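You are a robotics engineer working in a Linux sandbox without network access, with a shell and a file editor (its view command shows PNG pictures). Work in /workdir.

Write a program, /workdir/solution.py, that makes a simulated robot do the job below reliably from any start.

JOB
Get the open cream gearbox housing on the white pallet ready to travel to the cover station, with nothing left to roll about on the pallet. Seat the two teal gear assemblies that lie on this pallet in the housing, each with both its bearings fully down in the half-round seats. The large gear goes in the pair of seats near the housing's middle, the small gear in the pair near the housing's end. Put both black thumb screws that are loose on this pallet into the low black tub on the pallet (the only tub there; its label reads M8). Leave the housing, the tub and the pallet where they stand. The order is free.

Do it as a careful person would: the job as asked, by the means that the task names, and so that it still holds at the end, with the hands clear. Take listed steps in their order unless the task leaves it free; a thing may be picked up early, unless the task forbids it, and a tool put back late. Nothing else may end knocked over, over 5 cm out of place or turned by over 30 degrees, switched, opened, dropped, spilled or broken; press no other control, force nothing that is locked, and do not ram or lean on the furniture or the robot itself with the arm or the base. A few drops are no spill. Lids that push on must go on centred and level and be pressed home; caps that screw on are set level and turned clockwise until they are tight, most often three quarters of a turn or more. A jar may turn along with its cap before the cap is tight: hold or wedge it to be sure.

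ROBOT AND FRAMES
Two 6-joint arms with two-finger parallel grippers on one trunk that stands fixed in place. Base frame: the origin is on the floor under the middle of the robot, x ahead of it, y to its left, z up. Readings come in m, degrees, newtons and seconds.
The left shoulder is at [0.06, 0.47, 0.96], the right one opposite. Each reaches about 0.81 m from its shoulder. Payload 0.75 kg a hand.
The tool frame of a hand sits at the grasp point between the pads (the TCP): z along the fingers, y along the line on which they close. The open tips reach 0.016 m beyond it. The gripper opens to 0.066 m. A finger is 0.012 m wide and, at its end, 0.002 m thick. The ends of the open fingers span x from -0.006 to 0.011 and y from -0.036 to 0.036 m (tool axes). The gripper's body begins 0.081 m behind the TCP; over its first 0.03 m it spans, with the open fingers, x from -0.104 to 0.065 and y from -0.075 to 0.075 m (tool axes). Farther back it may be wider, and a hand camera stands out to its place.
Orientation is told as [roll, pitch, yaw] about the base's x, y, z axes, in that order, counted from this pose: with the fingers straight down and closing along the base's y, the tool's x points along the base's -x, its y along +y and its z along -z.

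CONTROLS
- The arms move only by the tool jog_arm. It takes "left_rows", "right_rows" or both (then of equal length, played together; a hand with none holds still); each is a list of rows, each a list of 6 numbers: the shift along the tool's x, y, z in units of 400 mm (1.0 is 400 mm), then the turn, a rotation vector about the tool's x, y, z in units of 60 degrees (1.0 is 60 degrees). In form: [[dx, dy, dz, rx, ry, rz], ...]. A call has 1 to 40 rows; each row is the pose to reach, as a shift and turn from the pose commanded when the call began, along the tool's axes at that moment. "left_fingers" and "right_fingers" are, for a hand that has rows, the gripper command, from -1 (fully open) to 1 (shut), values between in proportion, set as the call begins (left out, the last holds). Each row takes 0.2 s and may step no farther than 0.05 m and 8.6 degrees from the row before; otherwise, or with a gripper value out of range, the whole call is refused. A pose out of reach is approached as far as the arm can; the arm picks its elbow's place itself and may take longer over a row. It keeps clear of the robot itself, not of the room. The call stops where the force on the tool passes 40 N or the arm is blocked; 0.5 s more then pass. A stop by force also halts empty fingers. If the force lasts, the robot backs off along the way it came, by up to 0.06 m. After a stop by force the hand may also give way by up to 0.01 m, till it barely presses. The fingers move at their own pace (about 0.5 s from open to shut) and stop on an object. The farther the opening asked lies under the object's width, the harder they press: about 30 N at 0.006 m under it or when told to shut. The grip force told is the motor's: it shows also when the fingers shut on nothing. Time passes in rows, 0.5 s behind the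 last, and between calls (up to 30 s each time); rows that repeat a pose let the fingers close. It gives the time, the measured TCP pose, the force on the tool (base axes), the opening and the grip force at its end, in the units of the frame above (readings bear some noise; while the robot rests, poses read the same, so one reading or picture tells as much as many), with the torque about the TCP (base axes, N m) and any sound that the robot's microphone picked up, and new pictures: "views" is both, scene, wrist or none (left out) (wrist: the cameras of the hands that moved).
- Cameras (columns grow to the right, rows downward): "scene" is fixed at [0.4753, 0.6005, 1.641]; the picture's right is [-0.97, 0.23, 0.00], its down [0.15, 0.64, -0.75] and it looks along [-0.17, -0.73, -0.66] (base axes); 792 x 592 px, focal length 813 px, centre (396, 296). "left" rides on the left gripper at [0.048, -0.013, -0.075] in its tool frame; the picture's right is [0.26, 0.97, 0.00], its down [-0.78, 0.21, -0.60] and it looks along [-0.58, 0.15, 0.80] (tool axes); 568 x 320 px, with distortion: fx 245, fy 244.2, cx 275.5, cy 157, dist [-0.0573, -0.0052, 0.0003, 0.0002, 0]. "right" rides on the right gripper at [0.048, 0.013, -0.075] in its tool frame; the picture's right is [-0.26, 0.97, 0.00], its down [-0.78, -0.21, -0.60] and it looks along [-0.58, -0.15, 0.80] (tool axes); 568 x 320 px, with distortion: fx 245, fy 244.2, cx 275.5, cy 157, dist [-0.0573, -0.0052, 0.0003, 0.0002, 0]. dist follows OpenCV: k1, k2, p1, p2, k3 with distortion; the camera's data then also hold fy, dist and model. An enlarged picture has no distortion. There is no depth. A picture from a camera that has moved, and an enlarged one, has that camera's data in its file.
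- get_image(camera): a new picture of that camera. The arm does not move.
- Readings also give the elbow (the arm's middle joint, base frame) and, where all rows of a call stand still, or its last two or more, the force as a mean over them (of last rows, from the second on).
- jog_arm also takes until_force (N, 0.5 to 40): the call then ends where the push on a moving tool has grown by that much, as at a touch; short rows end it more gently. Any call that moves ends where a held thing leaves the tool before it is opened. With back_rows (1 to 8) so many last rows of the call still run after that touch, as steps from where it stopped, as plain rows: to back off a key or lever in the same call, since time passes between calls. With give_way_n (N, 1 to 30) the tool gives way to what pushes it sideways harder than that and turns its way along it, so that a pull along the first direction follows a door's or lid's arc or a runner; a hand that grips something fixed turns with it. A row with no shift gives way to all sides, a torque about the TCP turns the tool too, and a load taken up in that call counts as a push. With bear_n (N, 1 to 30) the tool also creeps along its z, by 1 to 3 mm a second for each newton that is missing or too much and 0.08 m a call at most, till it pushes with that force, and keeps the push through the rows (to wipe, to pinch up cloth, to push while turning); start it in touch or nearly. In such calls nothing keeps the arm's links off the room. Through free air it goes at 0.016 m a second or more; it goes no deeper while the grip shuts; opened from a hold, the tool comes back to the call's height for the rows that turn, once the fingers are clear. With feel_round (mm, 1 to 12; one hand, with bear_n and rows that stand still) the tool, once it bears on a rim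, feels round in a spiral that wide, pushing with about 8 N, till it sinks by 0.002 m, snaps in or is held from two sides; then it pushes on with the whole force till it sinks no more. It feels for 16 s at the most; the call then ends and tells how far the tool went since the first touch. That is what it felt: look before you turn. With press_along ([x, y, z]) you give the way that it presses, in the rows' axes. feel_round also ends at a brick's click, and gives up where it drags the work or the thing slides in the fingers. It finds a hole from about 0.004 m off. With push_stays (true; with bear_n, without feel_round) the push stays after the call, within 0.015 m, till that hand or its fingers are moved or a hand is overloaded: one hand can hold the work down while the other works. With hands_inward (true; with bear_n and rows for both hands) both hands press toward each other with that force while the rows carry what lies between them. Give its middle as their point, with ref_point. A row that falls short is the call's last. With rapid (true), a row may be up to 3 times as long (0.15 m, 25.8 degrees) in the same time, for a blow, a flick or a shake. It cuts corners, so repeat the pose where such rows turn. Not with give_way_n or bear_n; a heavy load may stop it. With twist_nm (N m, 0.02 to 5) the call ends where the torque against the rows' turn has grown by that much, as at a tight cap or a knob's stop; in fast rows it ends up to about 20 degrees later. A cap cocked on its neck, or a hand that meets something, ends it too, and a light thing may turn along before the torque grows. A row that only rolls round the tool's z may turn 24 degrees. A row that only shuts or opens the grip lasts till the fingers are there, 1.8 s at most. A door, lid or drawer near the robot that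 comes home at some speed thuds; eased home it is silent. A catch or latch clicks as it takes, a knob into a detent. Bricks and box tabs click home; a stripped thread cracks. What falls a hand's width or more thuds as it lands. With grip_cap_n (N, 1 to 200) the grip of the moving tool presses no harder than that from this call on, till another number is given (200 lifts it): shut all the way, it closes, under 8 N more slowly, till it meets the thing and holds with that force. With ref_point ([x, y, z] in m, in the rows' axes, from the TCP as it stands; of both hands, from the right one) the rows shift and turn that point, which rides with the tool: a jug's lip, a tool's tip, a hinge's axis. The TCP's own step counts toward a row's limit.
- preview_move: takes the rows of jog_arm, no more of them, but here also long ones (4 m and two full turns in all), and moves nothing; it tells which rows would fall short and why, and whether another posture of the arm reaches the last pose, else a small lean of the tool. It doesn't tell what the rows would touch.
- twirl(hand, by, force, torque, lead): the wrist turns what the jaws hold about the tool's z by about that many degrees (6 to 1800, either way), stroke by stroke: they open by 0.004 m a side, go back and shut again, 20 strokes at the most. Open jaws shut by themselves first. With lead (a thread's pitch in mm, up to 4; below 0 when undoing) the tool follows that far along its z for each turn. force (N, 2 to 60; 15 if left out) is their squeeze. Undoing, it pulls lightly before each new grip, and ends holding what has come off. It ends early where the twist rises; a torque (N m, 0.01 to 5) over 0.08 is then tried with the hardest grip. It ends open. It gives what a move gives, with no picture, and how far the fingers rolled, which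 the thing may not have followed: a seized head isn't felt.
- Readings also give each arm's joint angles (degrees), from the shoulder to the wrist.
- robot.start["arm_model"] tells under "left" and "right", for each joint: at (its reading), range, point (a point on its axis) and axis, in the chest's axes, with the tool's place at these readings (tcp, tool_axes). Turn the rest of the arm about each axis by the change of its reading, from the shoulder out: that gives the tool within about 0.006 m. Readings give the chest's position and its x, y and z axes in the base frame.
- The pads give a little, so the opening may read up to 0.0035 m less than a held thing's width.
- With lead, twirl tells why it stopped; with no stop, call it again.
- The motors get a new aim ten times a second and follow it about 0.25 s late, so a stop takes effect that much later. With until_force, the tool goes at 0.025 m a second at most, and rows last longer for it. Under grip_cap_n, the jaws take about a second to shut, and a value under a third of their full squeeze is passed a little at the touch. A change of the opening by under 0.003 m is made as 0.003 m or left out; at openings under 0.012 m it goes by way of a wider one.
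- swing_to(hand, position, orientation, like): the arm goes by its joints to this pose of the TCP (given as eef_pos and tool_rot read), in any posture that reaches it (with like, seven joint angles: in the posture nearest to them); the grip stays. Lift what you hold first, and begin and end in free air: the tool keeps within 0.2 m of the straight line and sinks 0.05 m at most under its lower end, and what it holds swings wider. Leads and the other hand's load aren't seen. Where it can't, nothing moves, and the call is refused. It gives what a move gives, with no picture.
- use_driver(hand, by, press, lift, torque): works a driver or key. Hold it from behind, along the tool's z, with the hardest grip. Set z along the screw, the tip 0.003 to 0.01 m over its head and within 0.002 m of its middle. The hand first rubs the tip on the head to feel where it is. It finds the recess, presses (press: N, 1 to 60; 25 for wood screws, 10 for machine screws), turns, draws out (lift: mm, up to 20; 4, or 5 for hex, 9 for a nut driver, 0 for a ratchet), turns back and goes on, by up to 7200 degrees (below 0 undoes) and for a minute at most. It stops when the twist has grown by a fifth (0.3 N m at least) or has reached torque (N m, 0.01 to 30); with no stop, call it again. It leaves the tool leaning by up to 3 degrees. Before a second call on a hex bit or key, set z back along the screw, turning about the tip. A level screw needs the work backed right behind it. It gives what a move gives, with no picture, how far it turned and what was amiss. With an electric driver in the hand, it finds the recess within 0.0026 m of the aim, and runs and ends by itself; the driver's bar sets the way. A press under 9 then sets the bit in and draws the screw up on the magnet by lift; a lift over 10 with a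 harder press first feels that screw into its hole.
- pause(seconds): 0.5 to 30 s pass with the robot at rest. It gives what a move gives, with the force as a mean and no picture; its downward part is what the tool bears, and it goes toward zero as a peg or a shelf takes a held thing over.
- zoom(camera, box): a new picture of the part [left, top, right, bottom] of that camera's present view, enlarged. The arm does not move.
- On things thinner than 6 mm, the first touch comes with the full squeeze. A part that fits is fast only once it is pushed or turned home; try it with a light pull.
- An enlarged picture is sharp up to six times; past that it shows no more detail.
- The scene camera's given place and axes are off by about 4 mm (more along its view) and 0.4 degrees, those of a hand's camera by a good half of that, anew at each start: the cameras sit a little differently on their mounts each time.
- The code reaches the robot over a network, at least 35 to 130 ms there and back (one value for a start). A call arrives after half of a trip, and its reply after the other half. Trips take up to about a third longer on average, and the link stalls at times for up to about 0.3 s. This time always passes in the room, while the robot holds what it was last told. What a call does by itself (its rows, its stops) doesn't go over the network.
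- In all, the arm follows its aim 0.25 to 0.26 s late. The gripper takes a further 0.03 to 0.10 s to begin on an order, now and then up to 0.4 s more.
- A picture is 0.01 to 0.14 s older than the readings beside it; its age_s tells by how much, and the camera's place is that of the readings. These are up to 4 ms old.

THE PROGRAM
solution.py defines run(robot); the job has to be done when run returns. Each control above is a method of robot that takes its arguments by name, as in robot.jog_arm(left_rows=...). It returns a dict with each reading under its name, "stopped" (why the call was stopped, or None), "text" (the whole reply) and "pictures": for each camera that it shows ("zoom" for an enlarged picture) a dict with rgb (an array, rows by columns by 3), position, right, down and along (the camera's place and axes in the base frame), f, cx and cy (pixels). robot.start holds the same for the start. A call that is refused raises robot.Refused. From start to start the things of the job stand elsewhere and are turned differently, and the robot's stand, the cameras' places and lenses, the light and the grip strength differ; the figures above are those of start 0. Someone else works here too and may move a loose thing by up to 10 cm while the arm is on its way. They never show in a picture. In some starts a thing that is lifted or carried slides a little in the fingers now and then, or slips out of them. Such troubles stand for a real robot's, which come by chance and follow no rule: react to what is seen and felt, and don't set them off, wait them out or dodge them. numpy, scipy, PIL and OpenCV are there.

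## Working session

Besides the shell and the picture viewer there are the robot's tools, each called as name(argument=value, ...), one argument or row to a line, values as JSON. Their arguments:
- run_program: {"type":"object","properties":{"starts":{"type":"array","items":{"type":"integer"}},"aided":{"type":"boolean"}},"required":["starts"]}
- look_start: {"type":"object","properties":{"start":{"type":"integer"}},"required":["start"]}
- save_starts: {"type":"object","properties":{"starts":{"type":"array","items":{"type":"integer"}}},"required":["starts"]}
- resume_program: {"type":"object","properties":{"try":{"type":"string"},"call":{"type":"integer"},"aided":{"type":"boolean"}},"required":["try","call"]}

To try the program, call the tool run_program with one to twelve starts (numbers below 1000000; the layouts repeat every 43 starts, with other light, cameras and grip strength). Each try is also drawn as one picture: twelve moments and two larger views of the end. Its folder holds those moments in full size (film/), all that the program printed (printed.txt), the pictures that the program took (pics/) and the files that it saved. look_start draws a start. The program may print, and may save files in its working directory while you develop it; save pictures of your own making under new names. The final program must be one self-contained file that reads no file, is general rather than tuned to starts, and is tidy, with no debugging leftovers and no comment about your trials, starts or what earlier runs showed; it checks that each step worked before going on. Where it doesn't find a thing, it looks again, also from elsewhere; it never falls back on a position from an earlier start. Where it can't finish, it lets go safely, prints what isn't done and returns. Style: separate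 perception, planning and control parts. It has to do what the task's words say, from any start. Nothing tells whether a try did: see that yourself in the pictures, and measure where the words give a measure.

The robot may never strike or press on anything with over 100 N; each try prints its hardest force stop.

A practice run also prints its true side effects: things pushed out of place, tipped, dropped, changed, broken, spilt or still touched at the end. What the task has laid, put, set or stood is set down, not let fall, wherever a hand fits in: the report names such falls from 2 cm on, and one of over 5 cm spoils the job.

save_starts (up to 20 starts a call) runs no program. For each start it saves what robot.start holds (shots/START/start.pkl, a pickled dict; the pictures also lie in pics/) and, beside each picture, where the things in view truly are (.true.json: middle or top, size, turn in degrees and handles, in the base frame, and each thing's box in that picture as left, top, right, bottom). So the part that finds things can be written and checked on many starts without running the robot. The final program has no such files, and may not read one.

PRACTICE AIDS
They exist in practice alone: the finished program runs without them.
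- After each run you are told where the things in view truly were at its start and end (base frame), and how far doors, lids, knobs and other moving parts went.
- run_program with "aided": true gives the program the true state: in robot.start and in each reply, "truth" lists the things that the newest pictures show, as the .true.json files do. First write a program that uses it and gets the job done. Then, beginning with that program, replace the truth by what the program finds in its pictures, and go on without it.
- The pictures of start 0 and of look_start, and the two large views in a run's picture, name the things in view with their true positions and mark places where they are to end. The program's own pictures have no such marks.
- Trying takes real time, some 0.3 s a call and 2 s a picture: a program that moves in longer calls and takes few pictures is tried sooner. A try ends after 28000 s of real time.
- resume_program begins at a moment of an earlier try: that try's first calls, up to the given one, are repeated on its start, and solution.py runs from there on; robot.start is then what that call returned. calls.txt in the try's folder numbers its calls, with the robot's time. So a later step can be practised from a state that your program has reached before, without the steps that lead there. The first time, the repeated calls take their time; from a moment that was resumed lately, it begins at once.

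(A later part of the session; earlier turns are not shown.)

View /tmp/m.png

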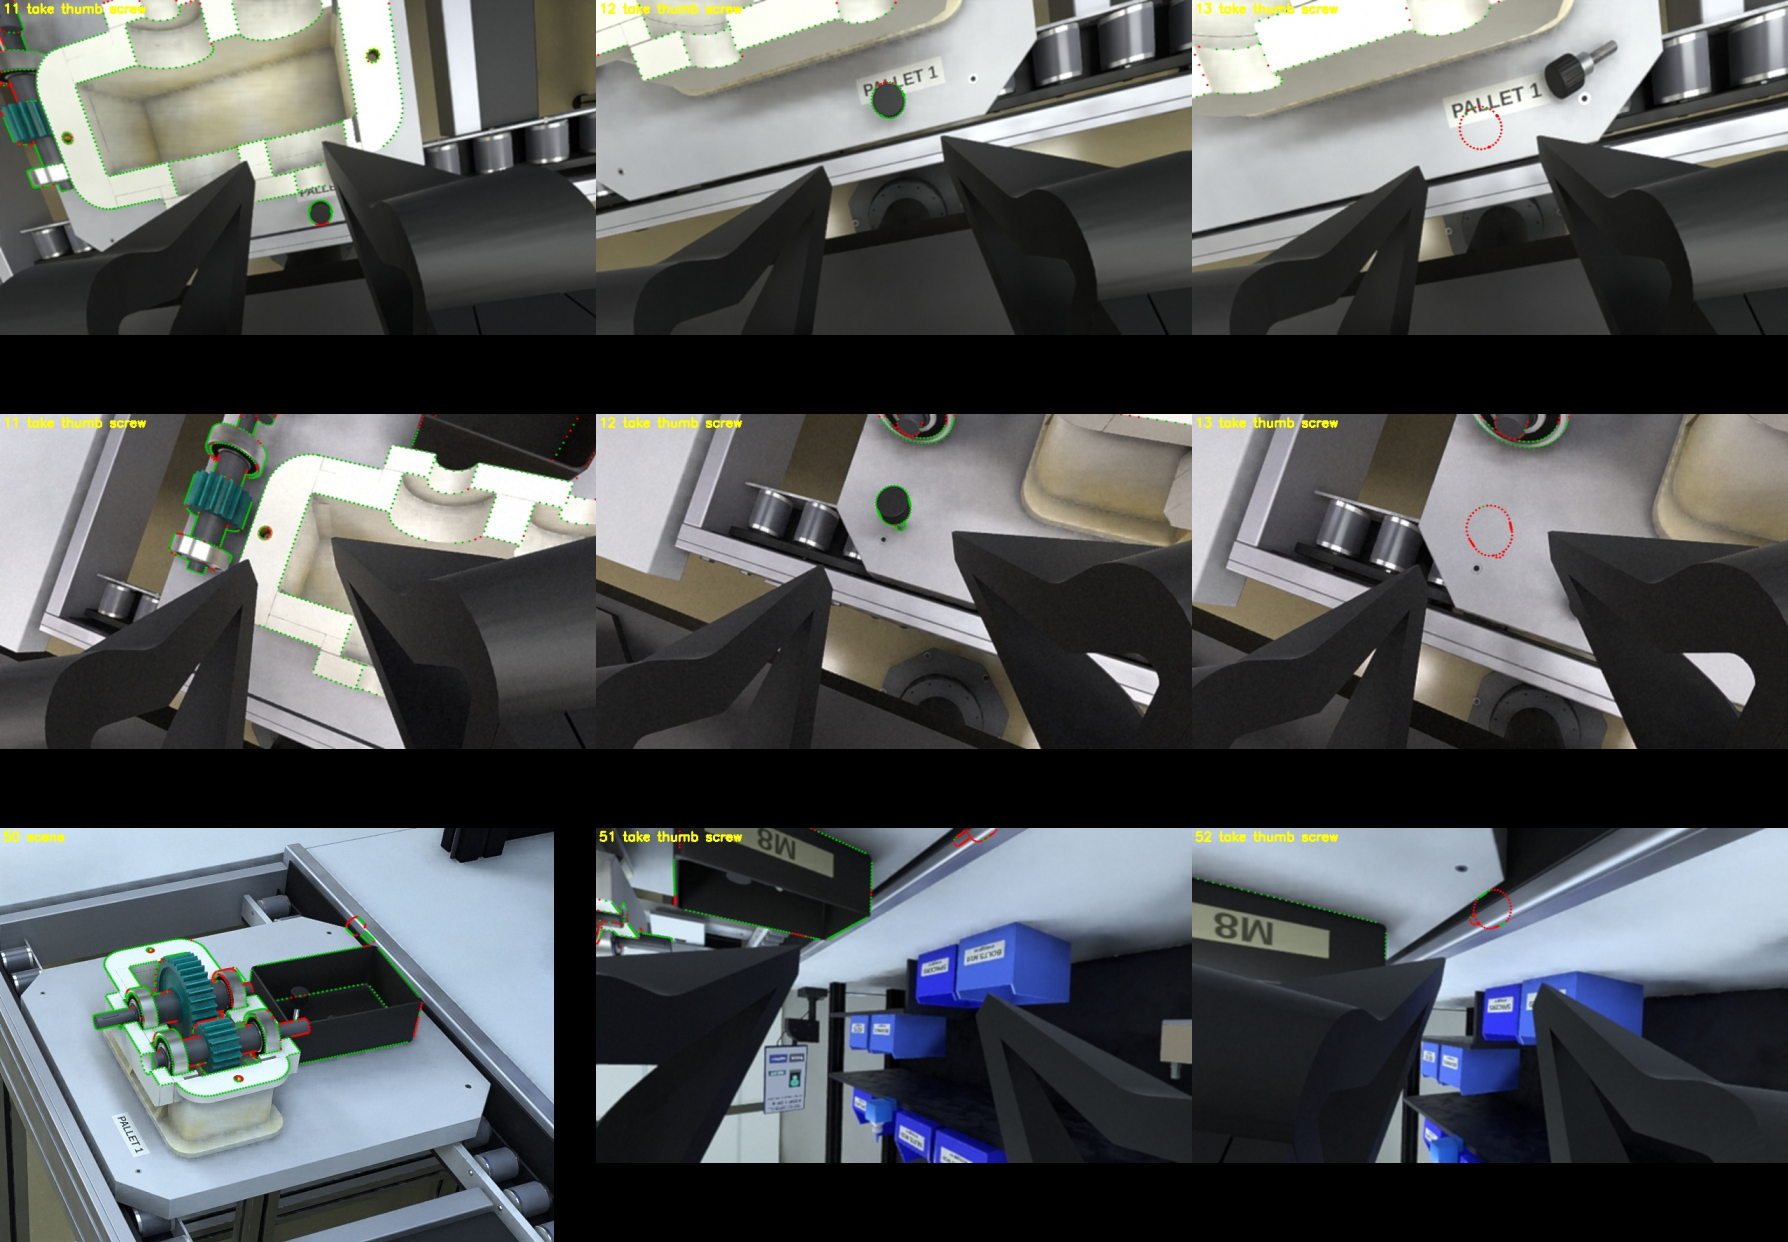

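```bash
cd /workdir && grep -n '^find\|^scene\|^==' runs/023_start6/log.txt | cut -c1-220; echo; grep -h '^find thumb screw.* True' runs/02[0-3]_*/log.txt | cut -c1-120 | sort | head -70
```

```text
5:find housing  True 0.97/528 0.39/212 0.24/128 [437.6  15.1 998. ] 1.1s
6:find tub  True 0.91/146 0.90/144 0.54/106 [604.   40.2 920. ] 3.3s
7:find large gear  True 0.60/196 0.59/195 0.57/187 [614.3 159.5 966. ] 2.2s
8:find small gear  False 0.62/15 0.42/27 0.42/30  1.4s
9:find thumb screw  True 0.94/82 0.93/79 0.00/0 [337.6 141.7 948.5] 0.6s
10:find thumb screw  True 0.94/80 0.00/0 0.00/0 [344.7 -82.6 948.5] 0.7s
11:scene 0 t11 housi 0.97/526 [ 0.7  1.4 -1.4] missing ['small gear']
14:find small gear  True 0.81/237 0.68/212 0.39/14 [468.1 179.  944. ] 1.3s
15:== take thumb screw left t30
30:== put thumb screw left t58
45:find thumb screw  False 1.00/8 0.62/13 0.00/0  0.7s
46:find thumb screw fallen True 0.71/60 0.85/11 0.00/0 [712.7 168.3 929.1] 3.7s
47:scene 10 t93 housi 0.97/524 [ 0.1  0.2 -0.3] | tub 0.89/143 [-0.1 -0.1  0. ] | large 0.61/201 [-0.   0.2  0.1] | thumb 0.82/70 [ 0.1  0.2 -0.1] | small 0.73/140 [-0.2 -0.2 -0.3] missing []
48:== take thumb screw left t93
64:== put thumb screw left t128
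79:find thumb screw  False 1.00/10 0.57/12 0.52/13  0.7s
80:find thumb screw fallen False 1.00/12 0.56/47 0.00/0  3.5s
81:scene 19 t170 housi 0.97/524 [-0.  -0.2 -0.2] | tub 0.88/140 [0.3 0.2 0.1] | large 0.62/204 [ 0.  -0.1  0.1] | small 0.75/146 [-0.  -0.  -0.2] | thumb 0.72/59 [-0.1 -0.2  0.1] missing []
82:== take small gear left t170
97:== put small gear left t198
101:== set_down small gear left t203
123:find thumb screw  False 0.00/0 0.50/38 0.00/0  0.7s
124:find thumb screw fallen False 0.66/45 0.62/23 0.00/0  3.3s
125:scene 32 t236 housi 0.96/438 [ 0.1 -0.4 -0.1] | tub 0.89/144 [0.2 0.  0. ] | large 0.65/215 [-0.3 -0.8  0. ] | thumb 0.75/60 [-0.1 -0.5  0.1] | small 0.69/176 [0.3 0.7 0.1] missing []
127:== take large gear left t236
143:== put large gear left t266
147:== set_down large gear left t279
188:find thumb screw  False 0.00/0 0.00/0 0.00/0  0.6s
189:find thumb screw fallen False 0.68/57 0.68/57 0.62/52  3.0s
190:scene 50 t336 housi 0.94/316 [ 0.7  2.2 -0. ] | tub 0.94/148 [-1.2  0.5 -0. ] | thumb 0.72/58 [-0.6 -0.5  0.1] | small 0.57/142 [ 0.6 -0.   0. ] | large 0.70/169 [2.3 1.8 1.4] missing []
191:== take thumb screw left t336
200:find thumb screw  False 0.64/23 0.50/39 0.00/0  0.6s
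201:find thumb screw fallen False 0.68/49 0.64/56 0.63/53  2.9s
202:scene 53 t365 housi 0.94/331 [-0.2 -0.2 -0. ] | tub 0.94/147 [-0.2  0.1  0. ] | small 0.55/138 [0.2 0.1 0. ] | large 0.73/177 [0.4 0.7 0.3] missing []

find thumb screw  True 0.71/62 0.75/9 0.57/24 [ 391.5 -152.   948.5] 0.7s
find thumb screw  True 0.71/62 0.75/9 0.57/24 [ 391.6 -152.   948.5] 0.7s
find thumb screw  True 0.73/52 0.65/28 0.55/48 [ 408.9 -161.6  948.5] 0.8s
find thumb screw  True 0.84/61 0.55/18 0.00/0 [ 289.6 -115.1  948.5] 0.8s
find thumb screw  True 0.85/72 0.53/17 0.00/0 [294.7 -50.9 948.5] 0.7s
find thumb screw  True 0.85/74 0.85/67 0.00/0 [351.1 106.3 948.4] 0.7s
find thumb screw  True 0.85/74 0.92/12 0.73/11 [ 306.3 -158.4  948.5] 0.6s
find thumb screw  True 0.86/55 0.51/44 0.00/0 [ 302.3 -105.2  948.4] 0.8s
find thumb screw  True 0.86/68 0.00/0 0.43/23 [346.3 -74.2 948.4] 0.6s
find thumb screw  True 0.86/75 0.67/50 0.88/21 [322.6 115.9 948.5] 0.9s
find thumb screw  True 0.88/73 0.57/50 0.51/32 [301.9  57.5 948.5] 0.9s
find thumb screw  True 0.89/41 0.77/20 0.53/24 [777.5 -79.1 948.5] 0.6s
find thumb screw  True 0.89/50 0.00/0 0.00/0 [357.7 170.7 948.5] 0.8s
find thumb screw  True 0.89/77 0.89/50 0.00/0 [281.5  29.4 948.5] 0.9s
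find thumb screw  True 0.91/41 0.62/23 0.59/10 [294.6  38.3 948.5] 0.7s
find thumb screw  True 0.91/63 0.55/29 0.48/27 [303.4 -84.1 948.4] 0.7s
find thumb screw  True 0.93/75 0.84/61 0.52/17 [298.6  22.4 948.5] 0.8s
find thumb screw  True 0.94/78 0.84/71 0.53/17 [321.9 118.6 948.4] 0.8s
find thumb screw  True 0.94/80 0.00/0 0.00/0 [344.7 -82.6 948.5] 0.7s
find thumb screw  True 0.94/82 0.93/79 0.00/0 [337.6 141.7 948.5] 0.6s
find thumb screw  True 0.95/79 0.70/61 0.75/9 [426.8 104.8 948.5] 0.8s
find thumb screw  True 0.95/79 0.70/61 0.75/9 [426.8 104.8 948.5] 0.8s
find thumb screw  True 0.95/83 0.51/44 0.00/0 [344.3 -51.9 948.4] 0.7s
find thumb screw  True 0.96/76 0.64/16 0.52/24 [386.4 165.4 948.5] 0.7s
find thumb screw  True 0.97/84 0.95/83 0.56/36 [361.5 186.3 948.5] 0.8s
find thumb screw  True 1.00/54 0.81/13 0.62/29 [ 379.4 -127.3  948.4] 0.8s
find thumb screw fallen True 0.71/60 0.85/11 0.00/0 [712.7 168.3 929.1] 3.7s
find thumb screw fallen True 0.74/62 0.68/57 0.60/52 [388.1 156.8 928.5] 2.4s
find thumb screw fallen True 0.75/63 0.62/49 0.52/44 [296.   49.8 928.8] 3.5s
find thumb screw fallen True 0.77/65 0.72/23 0.00/0 [517.2 172.4 928.9] 2.8s
find thumb screw fallen True 0.77/67 0.74/64 0.85/17 [314.8  81.4 928.9] 3.6s
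find thumb screw fallen True 0.78/65 0.68/57 0.58/48 [437.5 117.5 928.9] 3.0s
find thumb screw fallen True 0.80/68 0.77/61 0.66/55 [ 408.4 -113.   925.3] 3.3s
find thumb screw fallen True 0.82/71 0.88/58 0.67/61 [312.2  40.9 929. ] 3.5s
find thumb screw fallen True 0.83/69 0.81/68 0.60/50 [ 409.9 -139.2  928.9] 3.8s
find thumb screw fallen True 0.85/76 0.84/74 0.83/74 [ 313.9 -132.6  928.8] 1.2s
find thumb screw fallen True 0.86/71 0.68/38 0.58/48 [431.9  90.7 928.9] 3.6s
find thumb screw fallen True 0.86/72 0.88/66 0.83/70 [ 411.3 -142.9  925.4] 3.7s
find thumb screw fallen True 0.91/50 0.76/64 0.76/41 [661.1 142.  929. ] 1.9s
find thumb screw fallen True 0.92/80 0.62/54 0.53/44 [421.9 141.2 930. ] 0.5s
find thumb screw fallen True 0.93/77 0.59/54 0.44/40 [315.4  79.1 928.4] 0.8s
find thumb screw fallen True 0.96/87 0.63/17 0.71/10 [405.1  29.2 913.8] 4.0s
find thumb screw fallen True 0.98/86 0.55/48 0.00/0 [310.1  68.9 925.2] 2.7s
find thumb screw fallen True 0.98/89 0.68/50 0.63/53 [ 309.1 -130.9  928.4] 2.9s
```

```bash
cd /workdir && cat src/b_shapes.py
```

```text
# ======================================================================================
# Shapes: what the parts and the gripper look like, and the room they take up
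# ======================================================================================

PALLET_TOP = 0.92
LIGHT, TEAL = 0, 1  # picture channels that edges are looked for in


class Edges:
    """Points on a body's edges, each with its tangent and a direction into the face it bounds.

    sign tells whether that face is higher (1) or lower (-1) in the channel, or either (0).
    """

    def __init__(self, rows):
        self.rows = rows
        self.point, self.tangent, self.inward = rows[:, 0:3], rows[:, 3:6], rows[:, 6:9]
        self.channel, self.sign = rows[:, 9].astype(int), rows[:, 10]

    def __len__(self):
        return len(self.rows)

    def __getitem__(self, which):
        return Edges(self.rows[which])

    @staticmethod
    def make(point, tangent, inward, channel, sign):
        columns = [np.broadcast_to(v, point.shape) for v in (point, tangent, inward)]
        return Edges(np.hstack(columns + [np.tile([channel, sign], (len(point), 1))]))

    @staticmethod
    def join(parts):
        return Edges(np.vstack([part.rows for part in parts]))


def line_edge(start, end, inward, sign, channel=LIGHT, step=2.5 * MM):
    start, end = np.asarray(start, float), np.asarray(end, float)
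    count = max(1, int(norm(end - start) / step))
    share = (np.arange(count)[:, None] + 0.5) / count
    return Edges.make(start + share * (end - start), unit(end - start), inward, channel, sign)


def arc_edge(centre, u, v, radius, span, sign, step=2.5 * MM):
    """An arc from direction u towards v; the face it bounds lies inside it."""
    count = max(3, int(radius * span / step))
    angle = (np.arange(count)[:, None] + 0.5) / count * span
    out = np.cos(angle) * u + np.sin(angle) * v
    return Edges.make(centre + radius * out, np.cos(angle) * v - np.sin(angle) * u, -out, LIGHT, sign)


def box_distance(points, low, high, corner=0.0):
    """Signed distance to a box whose upright edges are rounded."""
    low, high = np.asarray(low, float), np.asarray(high, float)
    q = np.abs(points - (low + high) / 2) - (high - low) / 2
    a, b = q[..., 0] + corner, q[..., 1] + corner
    side = np.hypot(np.maximum(a, 0), np.maximum(b, 0)) + np.minimum(np.maximum(a, b), 0) - corner
    return extruded(side, q[..., 2])


def extruded(side, end):
    return np.hypot(np.maximum(side, 0), np.maximum(end, 0)) + np.minimum(np.maximum(side, end), 0)


def box_surface(low, high, step):
    axes = [np.linspace(a, b, 2 + int((b - a) / step)) for a, b in zip(low, high)]
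    points = np.stack(np.meshgrid(*axes), axis=-1).reshape(-1, 3)
    return points[np.any((points == low) | (points == high), axis=1)] * MM


def lying(height, yaws, pitch=0.0):
    """Poses at a height above the pallet's top, pitched, then turned by each of the yaws, in degrees."""
    return flat_pose((PALLET_TOP + height) * Z, np.array(yaws) * DEG) @ pose_of(axes=rotation(pitch * DEG * Y))


class Pallet:
    """Origin in the middle of the top face, a rectangle with its corners cut off."""
    name = "pallet"
    rests = lying(0.0, range(-6, 7, 2))
    radius = 0.25
    half = np.array([191, 175]) * MM
    cut = 36 * MM

    def __init__(self):
        quarter = [self.half * (1, 0), self.half - (0, self.cut), self.half - (self.cut, 0), self.half * (0, 1)]
        parts = []
        for signs in itertools.product((-1, 1), repeat=2):
            corners = [np.append(corner * signs, 0) for corner in quarter]
            parts += [line_edge(a, b, -unit(a + b), 1, step=step * MM) for a, b, step in zip(corners, corners[1:], (7, 3, 7))]
        self._edges = Edges.join(parts)

    def edges(self, eye):
        return self._edges

    def beyond(self, points):
        """How far outside the outline the points are, seen from above."""
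        q = np.abs(points[..., :2]) - self.half
        return np.maximum(q.max(axis=-1), (q.sum(axis=-1) + self.cut) / np.sqrt(2))

    def spots(self, step, border):
        """A grid of points on the top face that keep this far inside the outline."""
        spots = np.stack(grid(*(np.arange(-half + border, half - border, step) for half in self.half), [0.0]), axis=1)
        return spots[self.beyond(spots) < MM - border]

    def distance(self, points):
        return np.maximum(self.beyond(points), points[..., 2])


class Housing:
    """Origin in the middle of the top face, x along the shafts, y towards the roomy end."""
    name = "housing"
    rests = lying(78 * MM, range(0, 360, 4))
    least_share, least_count = 0.7, 120
    radius = 0.125
    seat_y = {"large gear": 13.5 * MM, "small gear": -52.5 * MM}

    def __init__(self):
        parts = []
        for side in (-1, 1):
            def across(y, x0, x1, inward):
                parts.append(line_edge(np.array([side * x0, y, 0]) * MM, np.array([side * x1, y, 0]) * MM, inward * Y, 1))

            def along(x, y0, y1, inward):
                parts.append(line_edge(np.array([side * x, y0, 0]) * MM, np.array([side * x, y1, 0]) * MM, side * inward * X, 1))

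            for y0, y1 in ((-84.7, -63.3), (-41.7, 2.7), (24.3, 48.5)):  # outer lips
                along(66.8, y0 + 1, y1 - 1, -1)
                across(y0, 54.5, 66, 1)
                across(y1, 54.5, 66, -1)
            for y0, y1 in ((-76, -64), (-41, -29), (-10, 2), (25, 37)):
                along(53.2, y0, y1, 1)
            for y0, y1 in ((-28.5, -10.5), (37.5, 82.7)):  # lands beside the seats
                along(30, y0 + 1, y1 - 1, 1)
            along(52, 50, 87, -1)
            for seat in (13.5, -52.5):
                across(seat + 24, 31, 52, 1)
                across(seat - 24, 31, 52, -1)
                for x, radius in ((30, 24), (53.2, 10.8), (66.8, 10.8)):
                    parts.append(arc_edge(np.array([side * x, seat, 0]) * MM, Y, -Z, radius * MM, np.pi, 0, 4 * MM))
            for end, inner in ((1, 82.7), (-1, -84.9)):  # end flanges
                across(inner, 0, 29, end)
                across(end * 110.5, 0, 27, -end)
                parts.append(arc_edge(np.array([side * 27, end * 85.5, 0]) * MM, side * X, end * Y, 25 * MM, np.pi / 2, 1))
        for y in (101.5, -98.5):  # brass inserts
            parts.append(arc_edge(y * MM * Y, X, Y, 3.4 * MM, 2 * np.pi, -1, 2 * MM))
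        self._edges = Edges.join(parts)

    def edges(self, eye):
        return self._edges

    def distance(self, points):
        p = points / MM
        x, y, z = np.abs(p[..., 0]), p[..., 1], p[..., 2]
        solid = np.minimum.reduce([box_distance(p, (-52, -110.5, -8), (52, 110.5, 0), 25),
                                   box_distance(p, (-45, -98, -78), (45, 96, 0), 12),
                                   box_distance(p, (-56, -108, -78), (56, 106, -72), 18),
                                   box_distance(p, (-67, -84.7, -32), (67, 48.5, 0))])
        off_axis = np.hypot(np.minimum(np.abs(y - 13.5), np.abs(y + 52.5)), z)
        hollow = np.minimum.reduce([box_distance(p, (-30, -84.9, -72), (30, 82.7, 200)),
                                    extruded(off_axis - 24, x - 53), off_axis - 10.8])
        return np.maximum(solid, -hollow) * MM

    def seat(self, gear_name):
        return self.seat_y[gear_name] * Y


class Tub:
    """Origin in the middle of its underside. Its corners and its foot are rounded."""
    name = "tub"
    rests = lying(0.0, range(0, 180, 6))
    least_share, least_count = 0.7, 70
    colour, swatch = "black", box_surface((-62, -42, 5), (62, 42, 48), 20)
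    radius = 0.1
    half = np.array([69.5, 49.5]) * MM
    height, floor, wall, rounding = 52 * MM, 3 * MM, 2 * MM, 4.5 * MM

    def edges(self, eye):
        parts, core = [], self.half - self.rounding
        for out, run, reach, length in ((X, Y, *core), (Y, X, *core[::-1])):
            for normal in (out, -out):
                ends, foot = (length - 2 * MM) * run, reach * normal + self.rounding * Z
                if (eye - foot) @ normal > self.rounding:
                    outward = unit((eye - foot)[2] * normal - (eye - foot) @ normal * Z)
                    outline = foot + self.rounding * outward
                else:
                    outward = unit(normal + Z)
                    outline = (reach + self.rounding - 0.5 * MM) * normal + self.height * Z
                    floor = (reach + 1.5 * MM) * normal + (self.floor + MM) * Z  # it shows lighter than the walls
                    parts.append(line_edge(floor - ends, floor + ends, -normal, 1, step=5 * MM))
                parts.append(line_edge(outline - ends, outline + ends, -outward, -1, step=3 * MM))
        for signs in itertools.product((-1, 1), repeat=2):
            corner = np.append(core * signs, 0)
            for outward in np.outer((-1, 1), unit(np.cross(Z, eye - corner))):
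                if np.all(outward[:2] * signs > 0):
                    outline = corner + self.rounding * outward
                    parts.append(line_edge(outline + 5 * MM * Z, outline + 50 * MM * Z, -outward, -1, step=3 * MM))
        return Edges.join(parts)

    def contains(self, point):
        return bool(np.all(np.abs(point[:2]) < self.half) and point[2] < self.height)

    def distance(self, points):
        core, inner = self.half - self.rounding, self.half - self.wall
        solid = np.maximum(box_distance(points, (*-core, self.rounding), (*core, 1.0)) - self.rounding, points[..., 2] - self.height)
        return np.maximum(solid, -box_distance(points, (*-inner, self.floor), (*inner, 1.0), 3 * MM))


class Spindle:
    """A row of cylinders along x, each given as start, end, radius and rounding in mm, and its look."""
    LOOKS = {"teal": (TEAL, 1), "dark": (LIGHT, -1), "metal": (LIGHT, 0)}

    def __init__(self, name, cylinders, grip_width, step):
        self.name, self.grip_width, self.step = name, grip_width * MM, step * MM
        self.cylinders = [(*np.array(sizes) * MM, look) for *sizes, look in cylinders]
        self.radius = max(np.hypot(max(-a, b), r) for a, b, r, *_ in self.cylinders)
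        _, _, girth, _, self.colour = self.cylinders[0]
        self.swatch = arc_edge(0 * X, Y, Z, girth - 4 * MM, 2 * np.pi, 0, girth / 4).point
        self.surface = np.vstack([arc_edge(x * X, Y, Z, r, 2 * np.pi, 0, max(r / 4, 3 * MM)).point
                                  for a, b, r, *_ in self.cylinders for x in np.linspace(a, b, 2 + int((b - a) / 0.01))])

    def edges(self, eye):
        """The outline as seen from the eye."""
        off_axis = max(np.hypot(eye[1], eye[2]), 1e-6)
        parts = []
        for start, end, radius, rounding, look in self.cylinders:
            if look is None:
                continue
            channel, sign = self.LOOKS[look]
            for side in (-1, 1) if off_axis > radius else ():
                angle = np.arctan2(eye[2], eye[1]) + side * np.arccos(radius / off_axis)
                out = np.array([0, np.cos(angle), np.sin(angle)])
                parts.append(line_edge((start + MM) * X + radius * out, (end - MM) * X + radius * out, -out, sign, channel, 0.6 * self.step))
            for x, normal in ((start, -X), (end, X)):
                if self.distance(x * X + MM * normal + radius * Y) < 0:
                    continue
                rim = arc_edge(x * X - rounding * normal, Y, Z, radius - rounding - 2 * MM * (look == "teal"), 2 * np.pi, sign, self.step)
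                side_on, end_on = dot(rim.point - eye, rim.inward), dot(eye - rim.point, normal)
                out = unit(times(np.abs(side_on), normal) - times(np.abs(end_on), rim.inward))
                parts.append(Edges.make(rim.point + rounding * out, rim.tangent, -out, channel, sign)[side_on * end_on < 0])
        return Edges.join(parts)

    def distance(self, points):
        x, r = points[..., 0], np.hypot(points[..., 1], points[..., 2])
        return np.minimum.reduce([extruded(r - radius + rounding, np.abs(x - (a + b) / 2) - (b - a) / 2 + rounding) - rounding
                                  for a, b, radius, rounding, _ in self.cylinders])


class Gear(Spindle):
    """Origin in the middle of the wheel; the long end of the shaft points along x."""
    least_share, least_count = 0.52, 70
    span = 44 * MM  # from the middle to the middle of a bearing
    odd_spread = 15  # how far in height, mm, it may be from the odd resting pose it is found in

    def __init__(self, name, mass, wheel_radius, wheel_width, hub_radius, short_end, grip_radii):
        discs = [(-wheel_width / 2, wheel_width / 2, wheel_radius, 0, "teal"), (-51, -37, 23.5, 1, "metal"), (37, 51, 23.5, 1, "metal")]
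        shaft = [(-37, 37, hub_radius, 0, "dark"), (-short_end, -51, 6.85, 0.5, "dark"), (51, 88.5, 6.85, 0.5, "dark")]
        super().__init__(name, discs + shaft, wheel_width, 2.5)
        self.mass, self.discs = mass, Spindle(name, discs, wheel_width, 2.5)
        self.grip_radii = np.array(grip_radii) * MM  # how far from the axis the fingertips may take the wheel
        self.rests = lying(wheel_radius * MM, range(0, 360, 8))
        self.odd_rests = np.vstack([lying(height * MM, range(0, 360, 8), pitch) for pitch in (-16, 0, 16)
                                    for height in (wheel_radius, 85, 78 + wheel_radius)])

    def edges(self, eye):
        """The outline, and the rims of the bearings' black seals, which lie a little deeper than their faces."""
        parts = [super().edges(eye)]
        for x, way in ((-51, -1), (-37, 1), (37, -1), (51, 1)):
            sight = unit(eye - x * MM * X)
            if way * sight[0] > 0.2:
                parts.append(arc_edge((x * X + 0.9 * sight * (0, 1, 1) / abs(sight[0])) * MM, Y, Z, 19.6 * MM, 2 * np.pi, -1, self.step))
        return Edges.join(parts)


class Screw(Spindle):
    """Origin in the middle of the knob; x points away from the shank."""
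    least_share, least_count = 0.7, 40
    span, mass, odd_spread = 14 * MM, 0.0, 1.5
    length, middle = 34 * MM, -11.5 * MM * X
    rests = lying(28.5 * MM, [0], -90)
    odd_rests = np.vstack([lying(9 * MM, range(0, 360, 20), -5), lying(5.5 * MM, [0], 90)])

    def __init__(self):
        super().__init__("thumb screw", [(-5.5, 5.5, 9, 0.7, "dark"), (-11.5, -5.5, 5.5, 0, None), (-28.5, -11.5, 3, 0.5, "metal")], 18, 1.5)


PALLET, HOUSING, TUB, SCREW = Pallet(), Housing(), Tub(), Screw()
LARGE_GEAR, SMALL_GEAR = Gear("large gear", 0.3, 46, 24, 14.1, 66, (23, 28, 33)), Gear("small gear", 0.17, 24, 27, 12, 59, (16.5,))
GEARS = LARGE_GEAR, SMALL_GEAR


class Convex:
    """A convex solid given by its corners."""

    def __init__(self, corners):
        self.corners = np.asarray(corners, float)
        self.planes = ConvexHull(self.corners).equations
        self.radius = norm(self.corners).max()

    def distance(self, points):
        return (points @ self.planes[:, :3].T + self.planes[:, 3]).max(axis=-1)


class Body:
    """A shape at a pose."""

    def __init__(self, shape, pose):
        self.shape, self.pose = shape, pose

    @property
    def position(self):
        return self.pose[:3, 3]

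    def distance(self, points):
        return self.shape.distance((points - self.position) @ self.pose[:3, :3])

    def nudge(self, change):
        self.pose = changed(self.pose, change)


FULL_GAP = 66 * MM
TIPS = np.array([4, 0, 16]) * MM  # the point between the fingertips, in the tool frame
# Sections of a finger in the tool frame, mm: z, least and greatest x, inner and outer y from the jaw.
FINGER_SECTIONS = [(16, -0.9, 8.9, 0.1, 2.3), (-24, -14.9, 17.2, 4.0, 19.4), (-36, -20, 20, 5, 24),
                   (-50, -27, 29, 6, 27), (-75, -28, 27, 6.5, 27)]
# Boxes round the rail, the wrist, the camera and the bracket opposite it, mm.
HAND_BOXES = [((-20, -76, -104), (20, 76, -73)), ((-40, -36, -200), (36, 36, -95)),
              ((20, -27, -96), (66, 27, -72)), ((-116, -24, -140), (-60, 24, -94))]


def finger_corners(sections, side):
    """Corners of each section, in order round it, for the jaw at y = 0."""
    return np.array([[(x0, side * y0, z), (x1, side * y0, z), (x1, side * y1, z), (x0, side * y1, z)]
                     for z, x0, x1, y0, y1 in sections]) * MM


class Fingertips:
    """The outlines of both fingertips as their own hand's camera sees them."""
    radius = 0.1

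    def __init__(self, gap):
        parts = []
        for side in (-1, 1):
            tip, back = finger_corners(FINGER_SECTIONS[:2], side) + side * gap / 2 * Y
            parts += [line_edge(tip[2], back[2], -X, -1, step=2 * MM), line_edge(tip[0], back[0], side * Y, -1, step=2 * MM),
                      line_edge(tip[0] + MM * X, tip[1] - MM * X, side * Y - Z, -1, step=0.8 * MM)]
        self._edges = Edges.join(parts)

    def edges(self, eye):
        return self._edges

    def distance(self, points):
        return np.full(points.shape[:-1], 1.0)


FINGER_PARTS = [(side, Convex(finger_corners(part, side).reshape(-1, 3)))
                for side in (-1, 1) for part in (FINGER_SECTIONS[:3], FINGER_SECTIONS[2:])]


def finger_surface(side):
    levels = np.array([16, 12, 8, 4, 0, -5, -10, -16, -24, -30, -36, -43, -50, -58, -66, -75])
    table = np.array(FINGER_SECTIONS)[::-1]
    corners = finger_corners(np.stack([np.interp(levels, table[:, 0], column) for column in table.T], axis=1), side)
    return np.vstack([corners + share * (np.roll(corners, 1, axis=1) - corners) for share in (0, 1 / 3, 2 / 3)]).reshape(-1, 3)


FINGER_SURFACES = {side: finger_surface(side) for side in (-1, 1)}
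HAND_SURFACE = np.vstack([box_surface(low, high, 16) for low, high in HAND_BOXES])


def finger_points(gap):
    return np.vstack([points + side * gap / 2 * Y for side, points in FINGER_SURFACES.items()])


class Bulk:
    """The room that a hand takes up with its fingers at some gap, and with a load posed in the tool frame."""

    def __init__(self, gap, load=None):
        self.parts = [Body(part, pose_of(side * gap / 2 * Y)) for side, part in FINGER_PARTS]
        self.points = np.vstack([finger_points(gap), HAND_SURFACE])
        if load:
            self.parts.append(load)
            self.points = np.vstack([self.points, apply(load.pose, load.shape.surface)])

    def screens(self, tool):
        """The bodies that block the view of the hand's own camera."""
        return [Body(part.shape, tool @ part.pose) for part in self.parts]
```

```bash
cd /workdir && ls runs | sed 's/.*start//' | awk '{print $1%43}' | sort -n | uniq -c | awk '{printf "%s:%s ",$2,$1}'; echo; ls shots | sort -n | tr '\n' ' '; echo; cat dev/tab.py | head -30
```

```text
0:2 1:2 2:8 3:2 4:11 6:2 7:2 9:2 10:3 12:2 13:3 14:4 15:1 17:2 30:2 
0 1 2 3 4 5 6 7 8 9 10 11 12 13 14 15 16 17 18 19 20 21 22 23 24 25 26 27 28 29 30 31 
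import json,pickle,glob,numpy as np
def truth(i):
    th={}
    for c in ['scene','left','right']:
        for t in json.load(open(f'/workdir/shots/{i}/pics/000_{c}.true.json'))['things']:
            if t['name'] in('track roller',):continue
            k=(t['name'],tuple(t.get('centre',t.get('top'))))
            if k not in th: th[k]=t
    return list(th.values())
if __name__=='__main__':
  for i in range(32):
    s=pickle.load(open(f'shots/{i}/start.pkl','rb'))
    T=truth(i)
    def g(n): return [t for t in T if t['name']==n and t.get('centre',[0,0])[1]>-.4]
    def f(n): return ' '.join('(%.3f %.3f %4d%s)'%(t['centre'][0],t['centre'][1],t['yaw'],'' if not t['tilt'] else ' T%d'%t['tilt']) for t in g(n))
    print(i,'H',f('gearbox housing'),'S',f('small gear assembly'),'L',f('large gear assembly'),'T',f('parts tub'),'s',f('thumb screw'),g('gearbox housing')[0]['foot_top_z'][0], 'cam',np.round(s['pictures']['scene']['position'],2),int(s['pictures']['scene']['f']))
```

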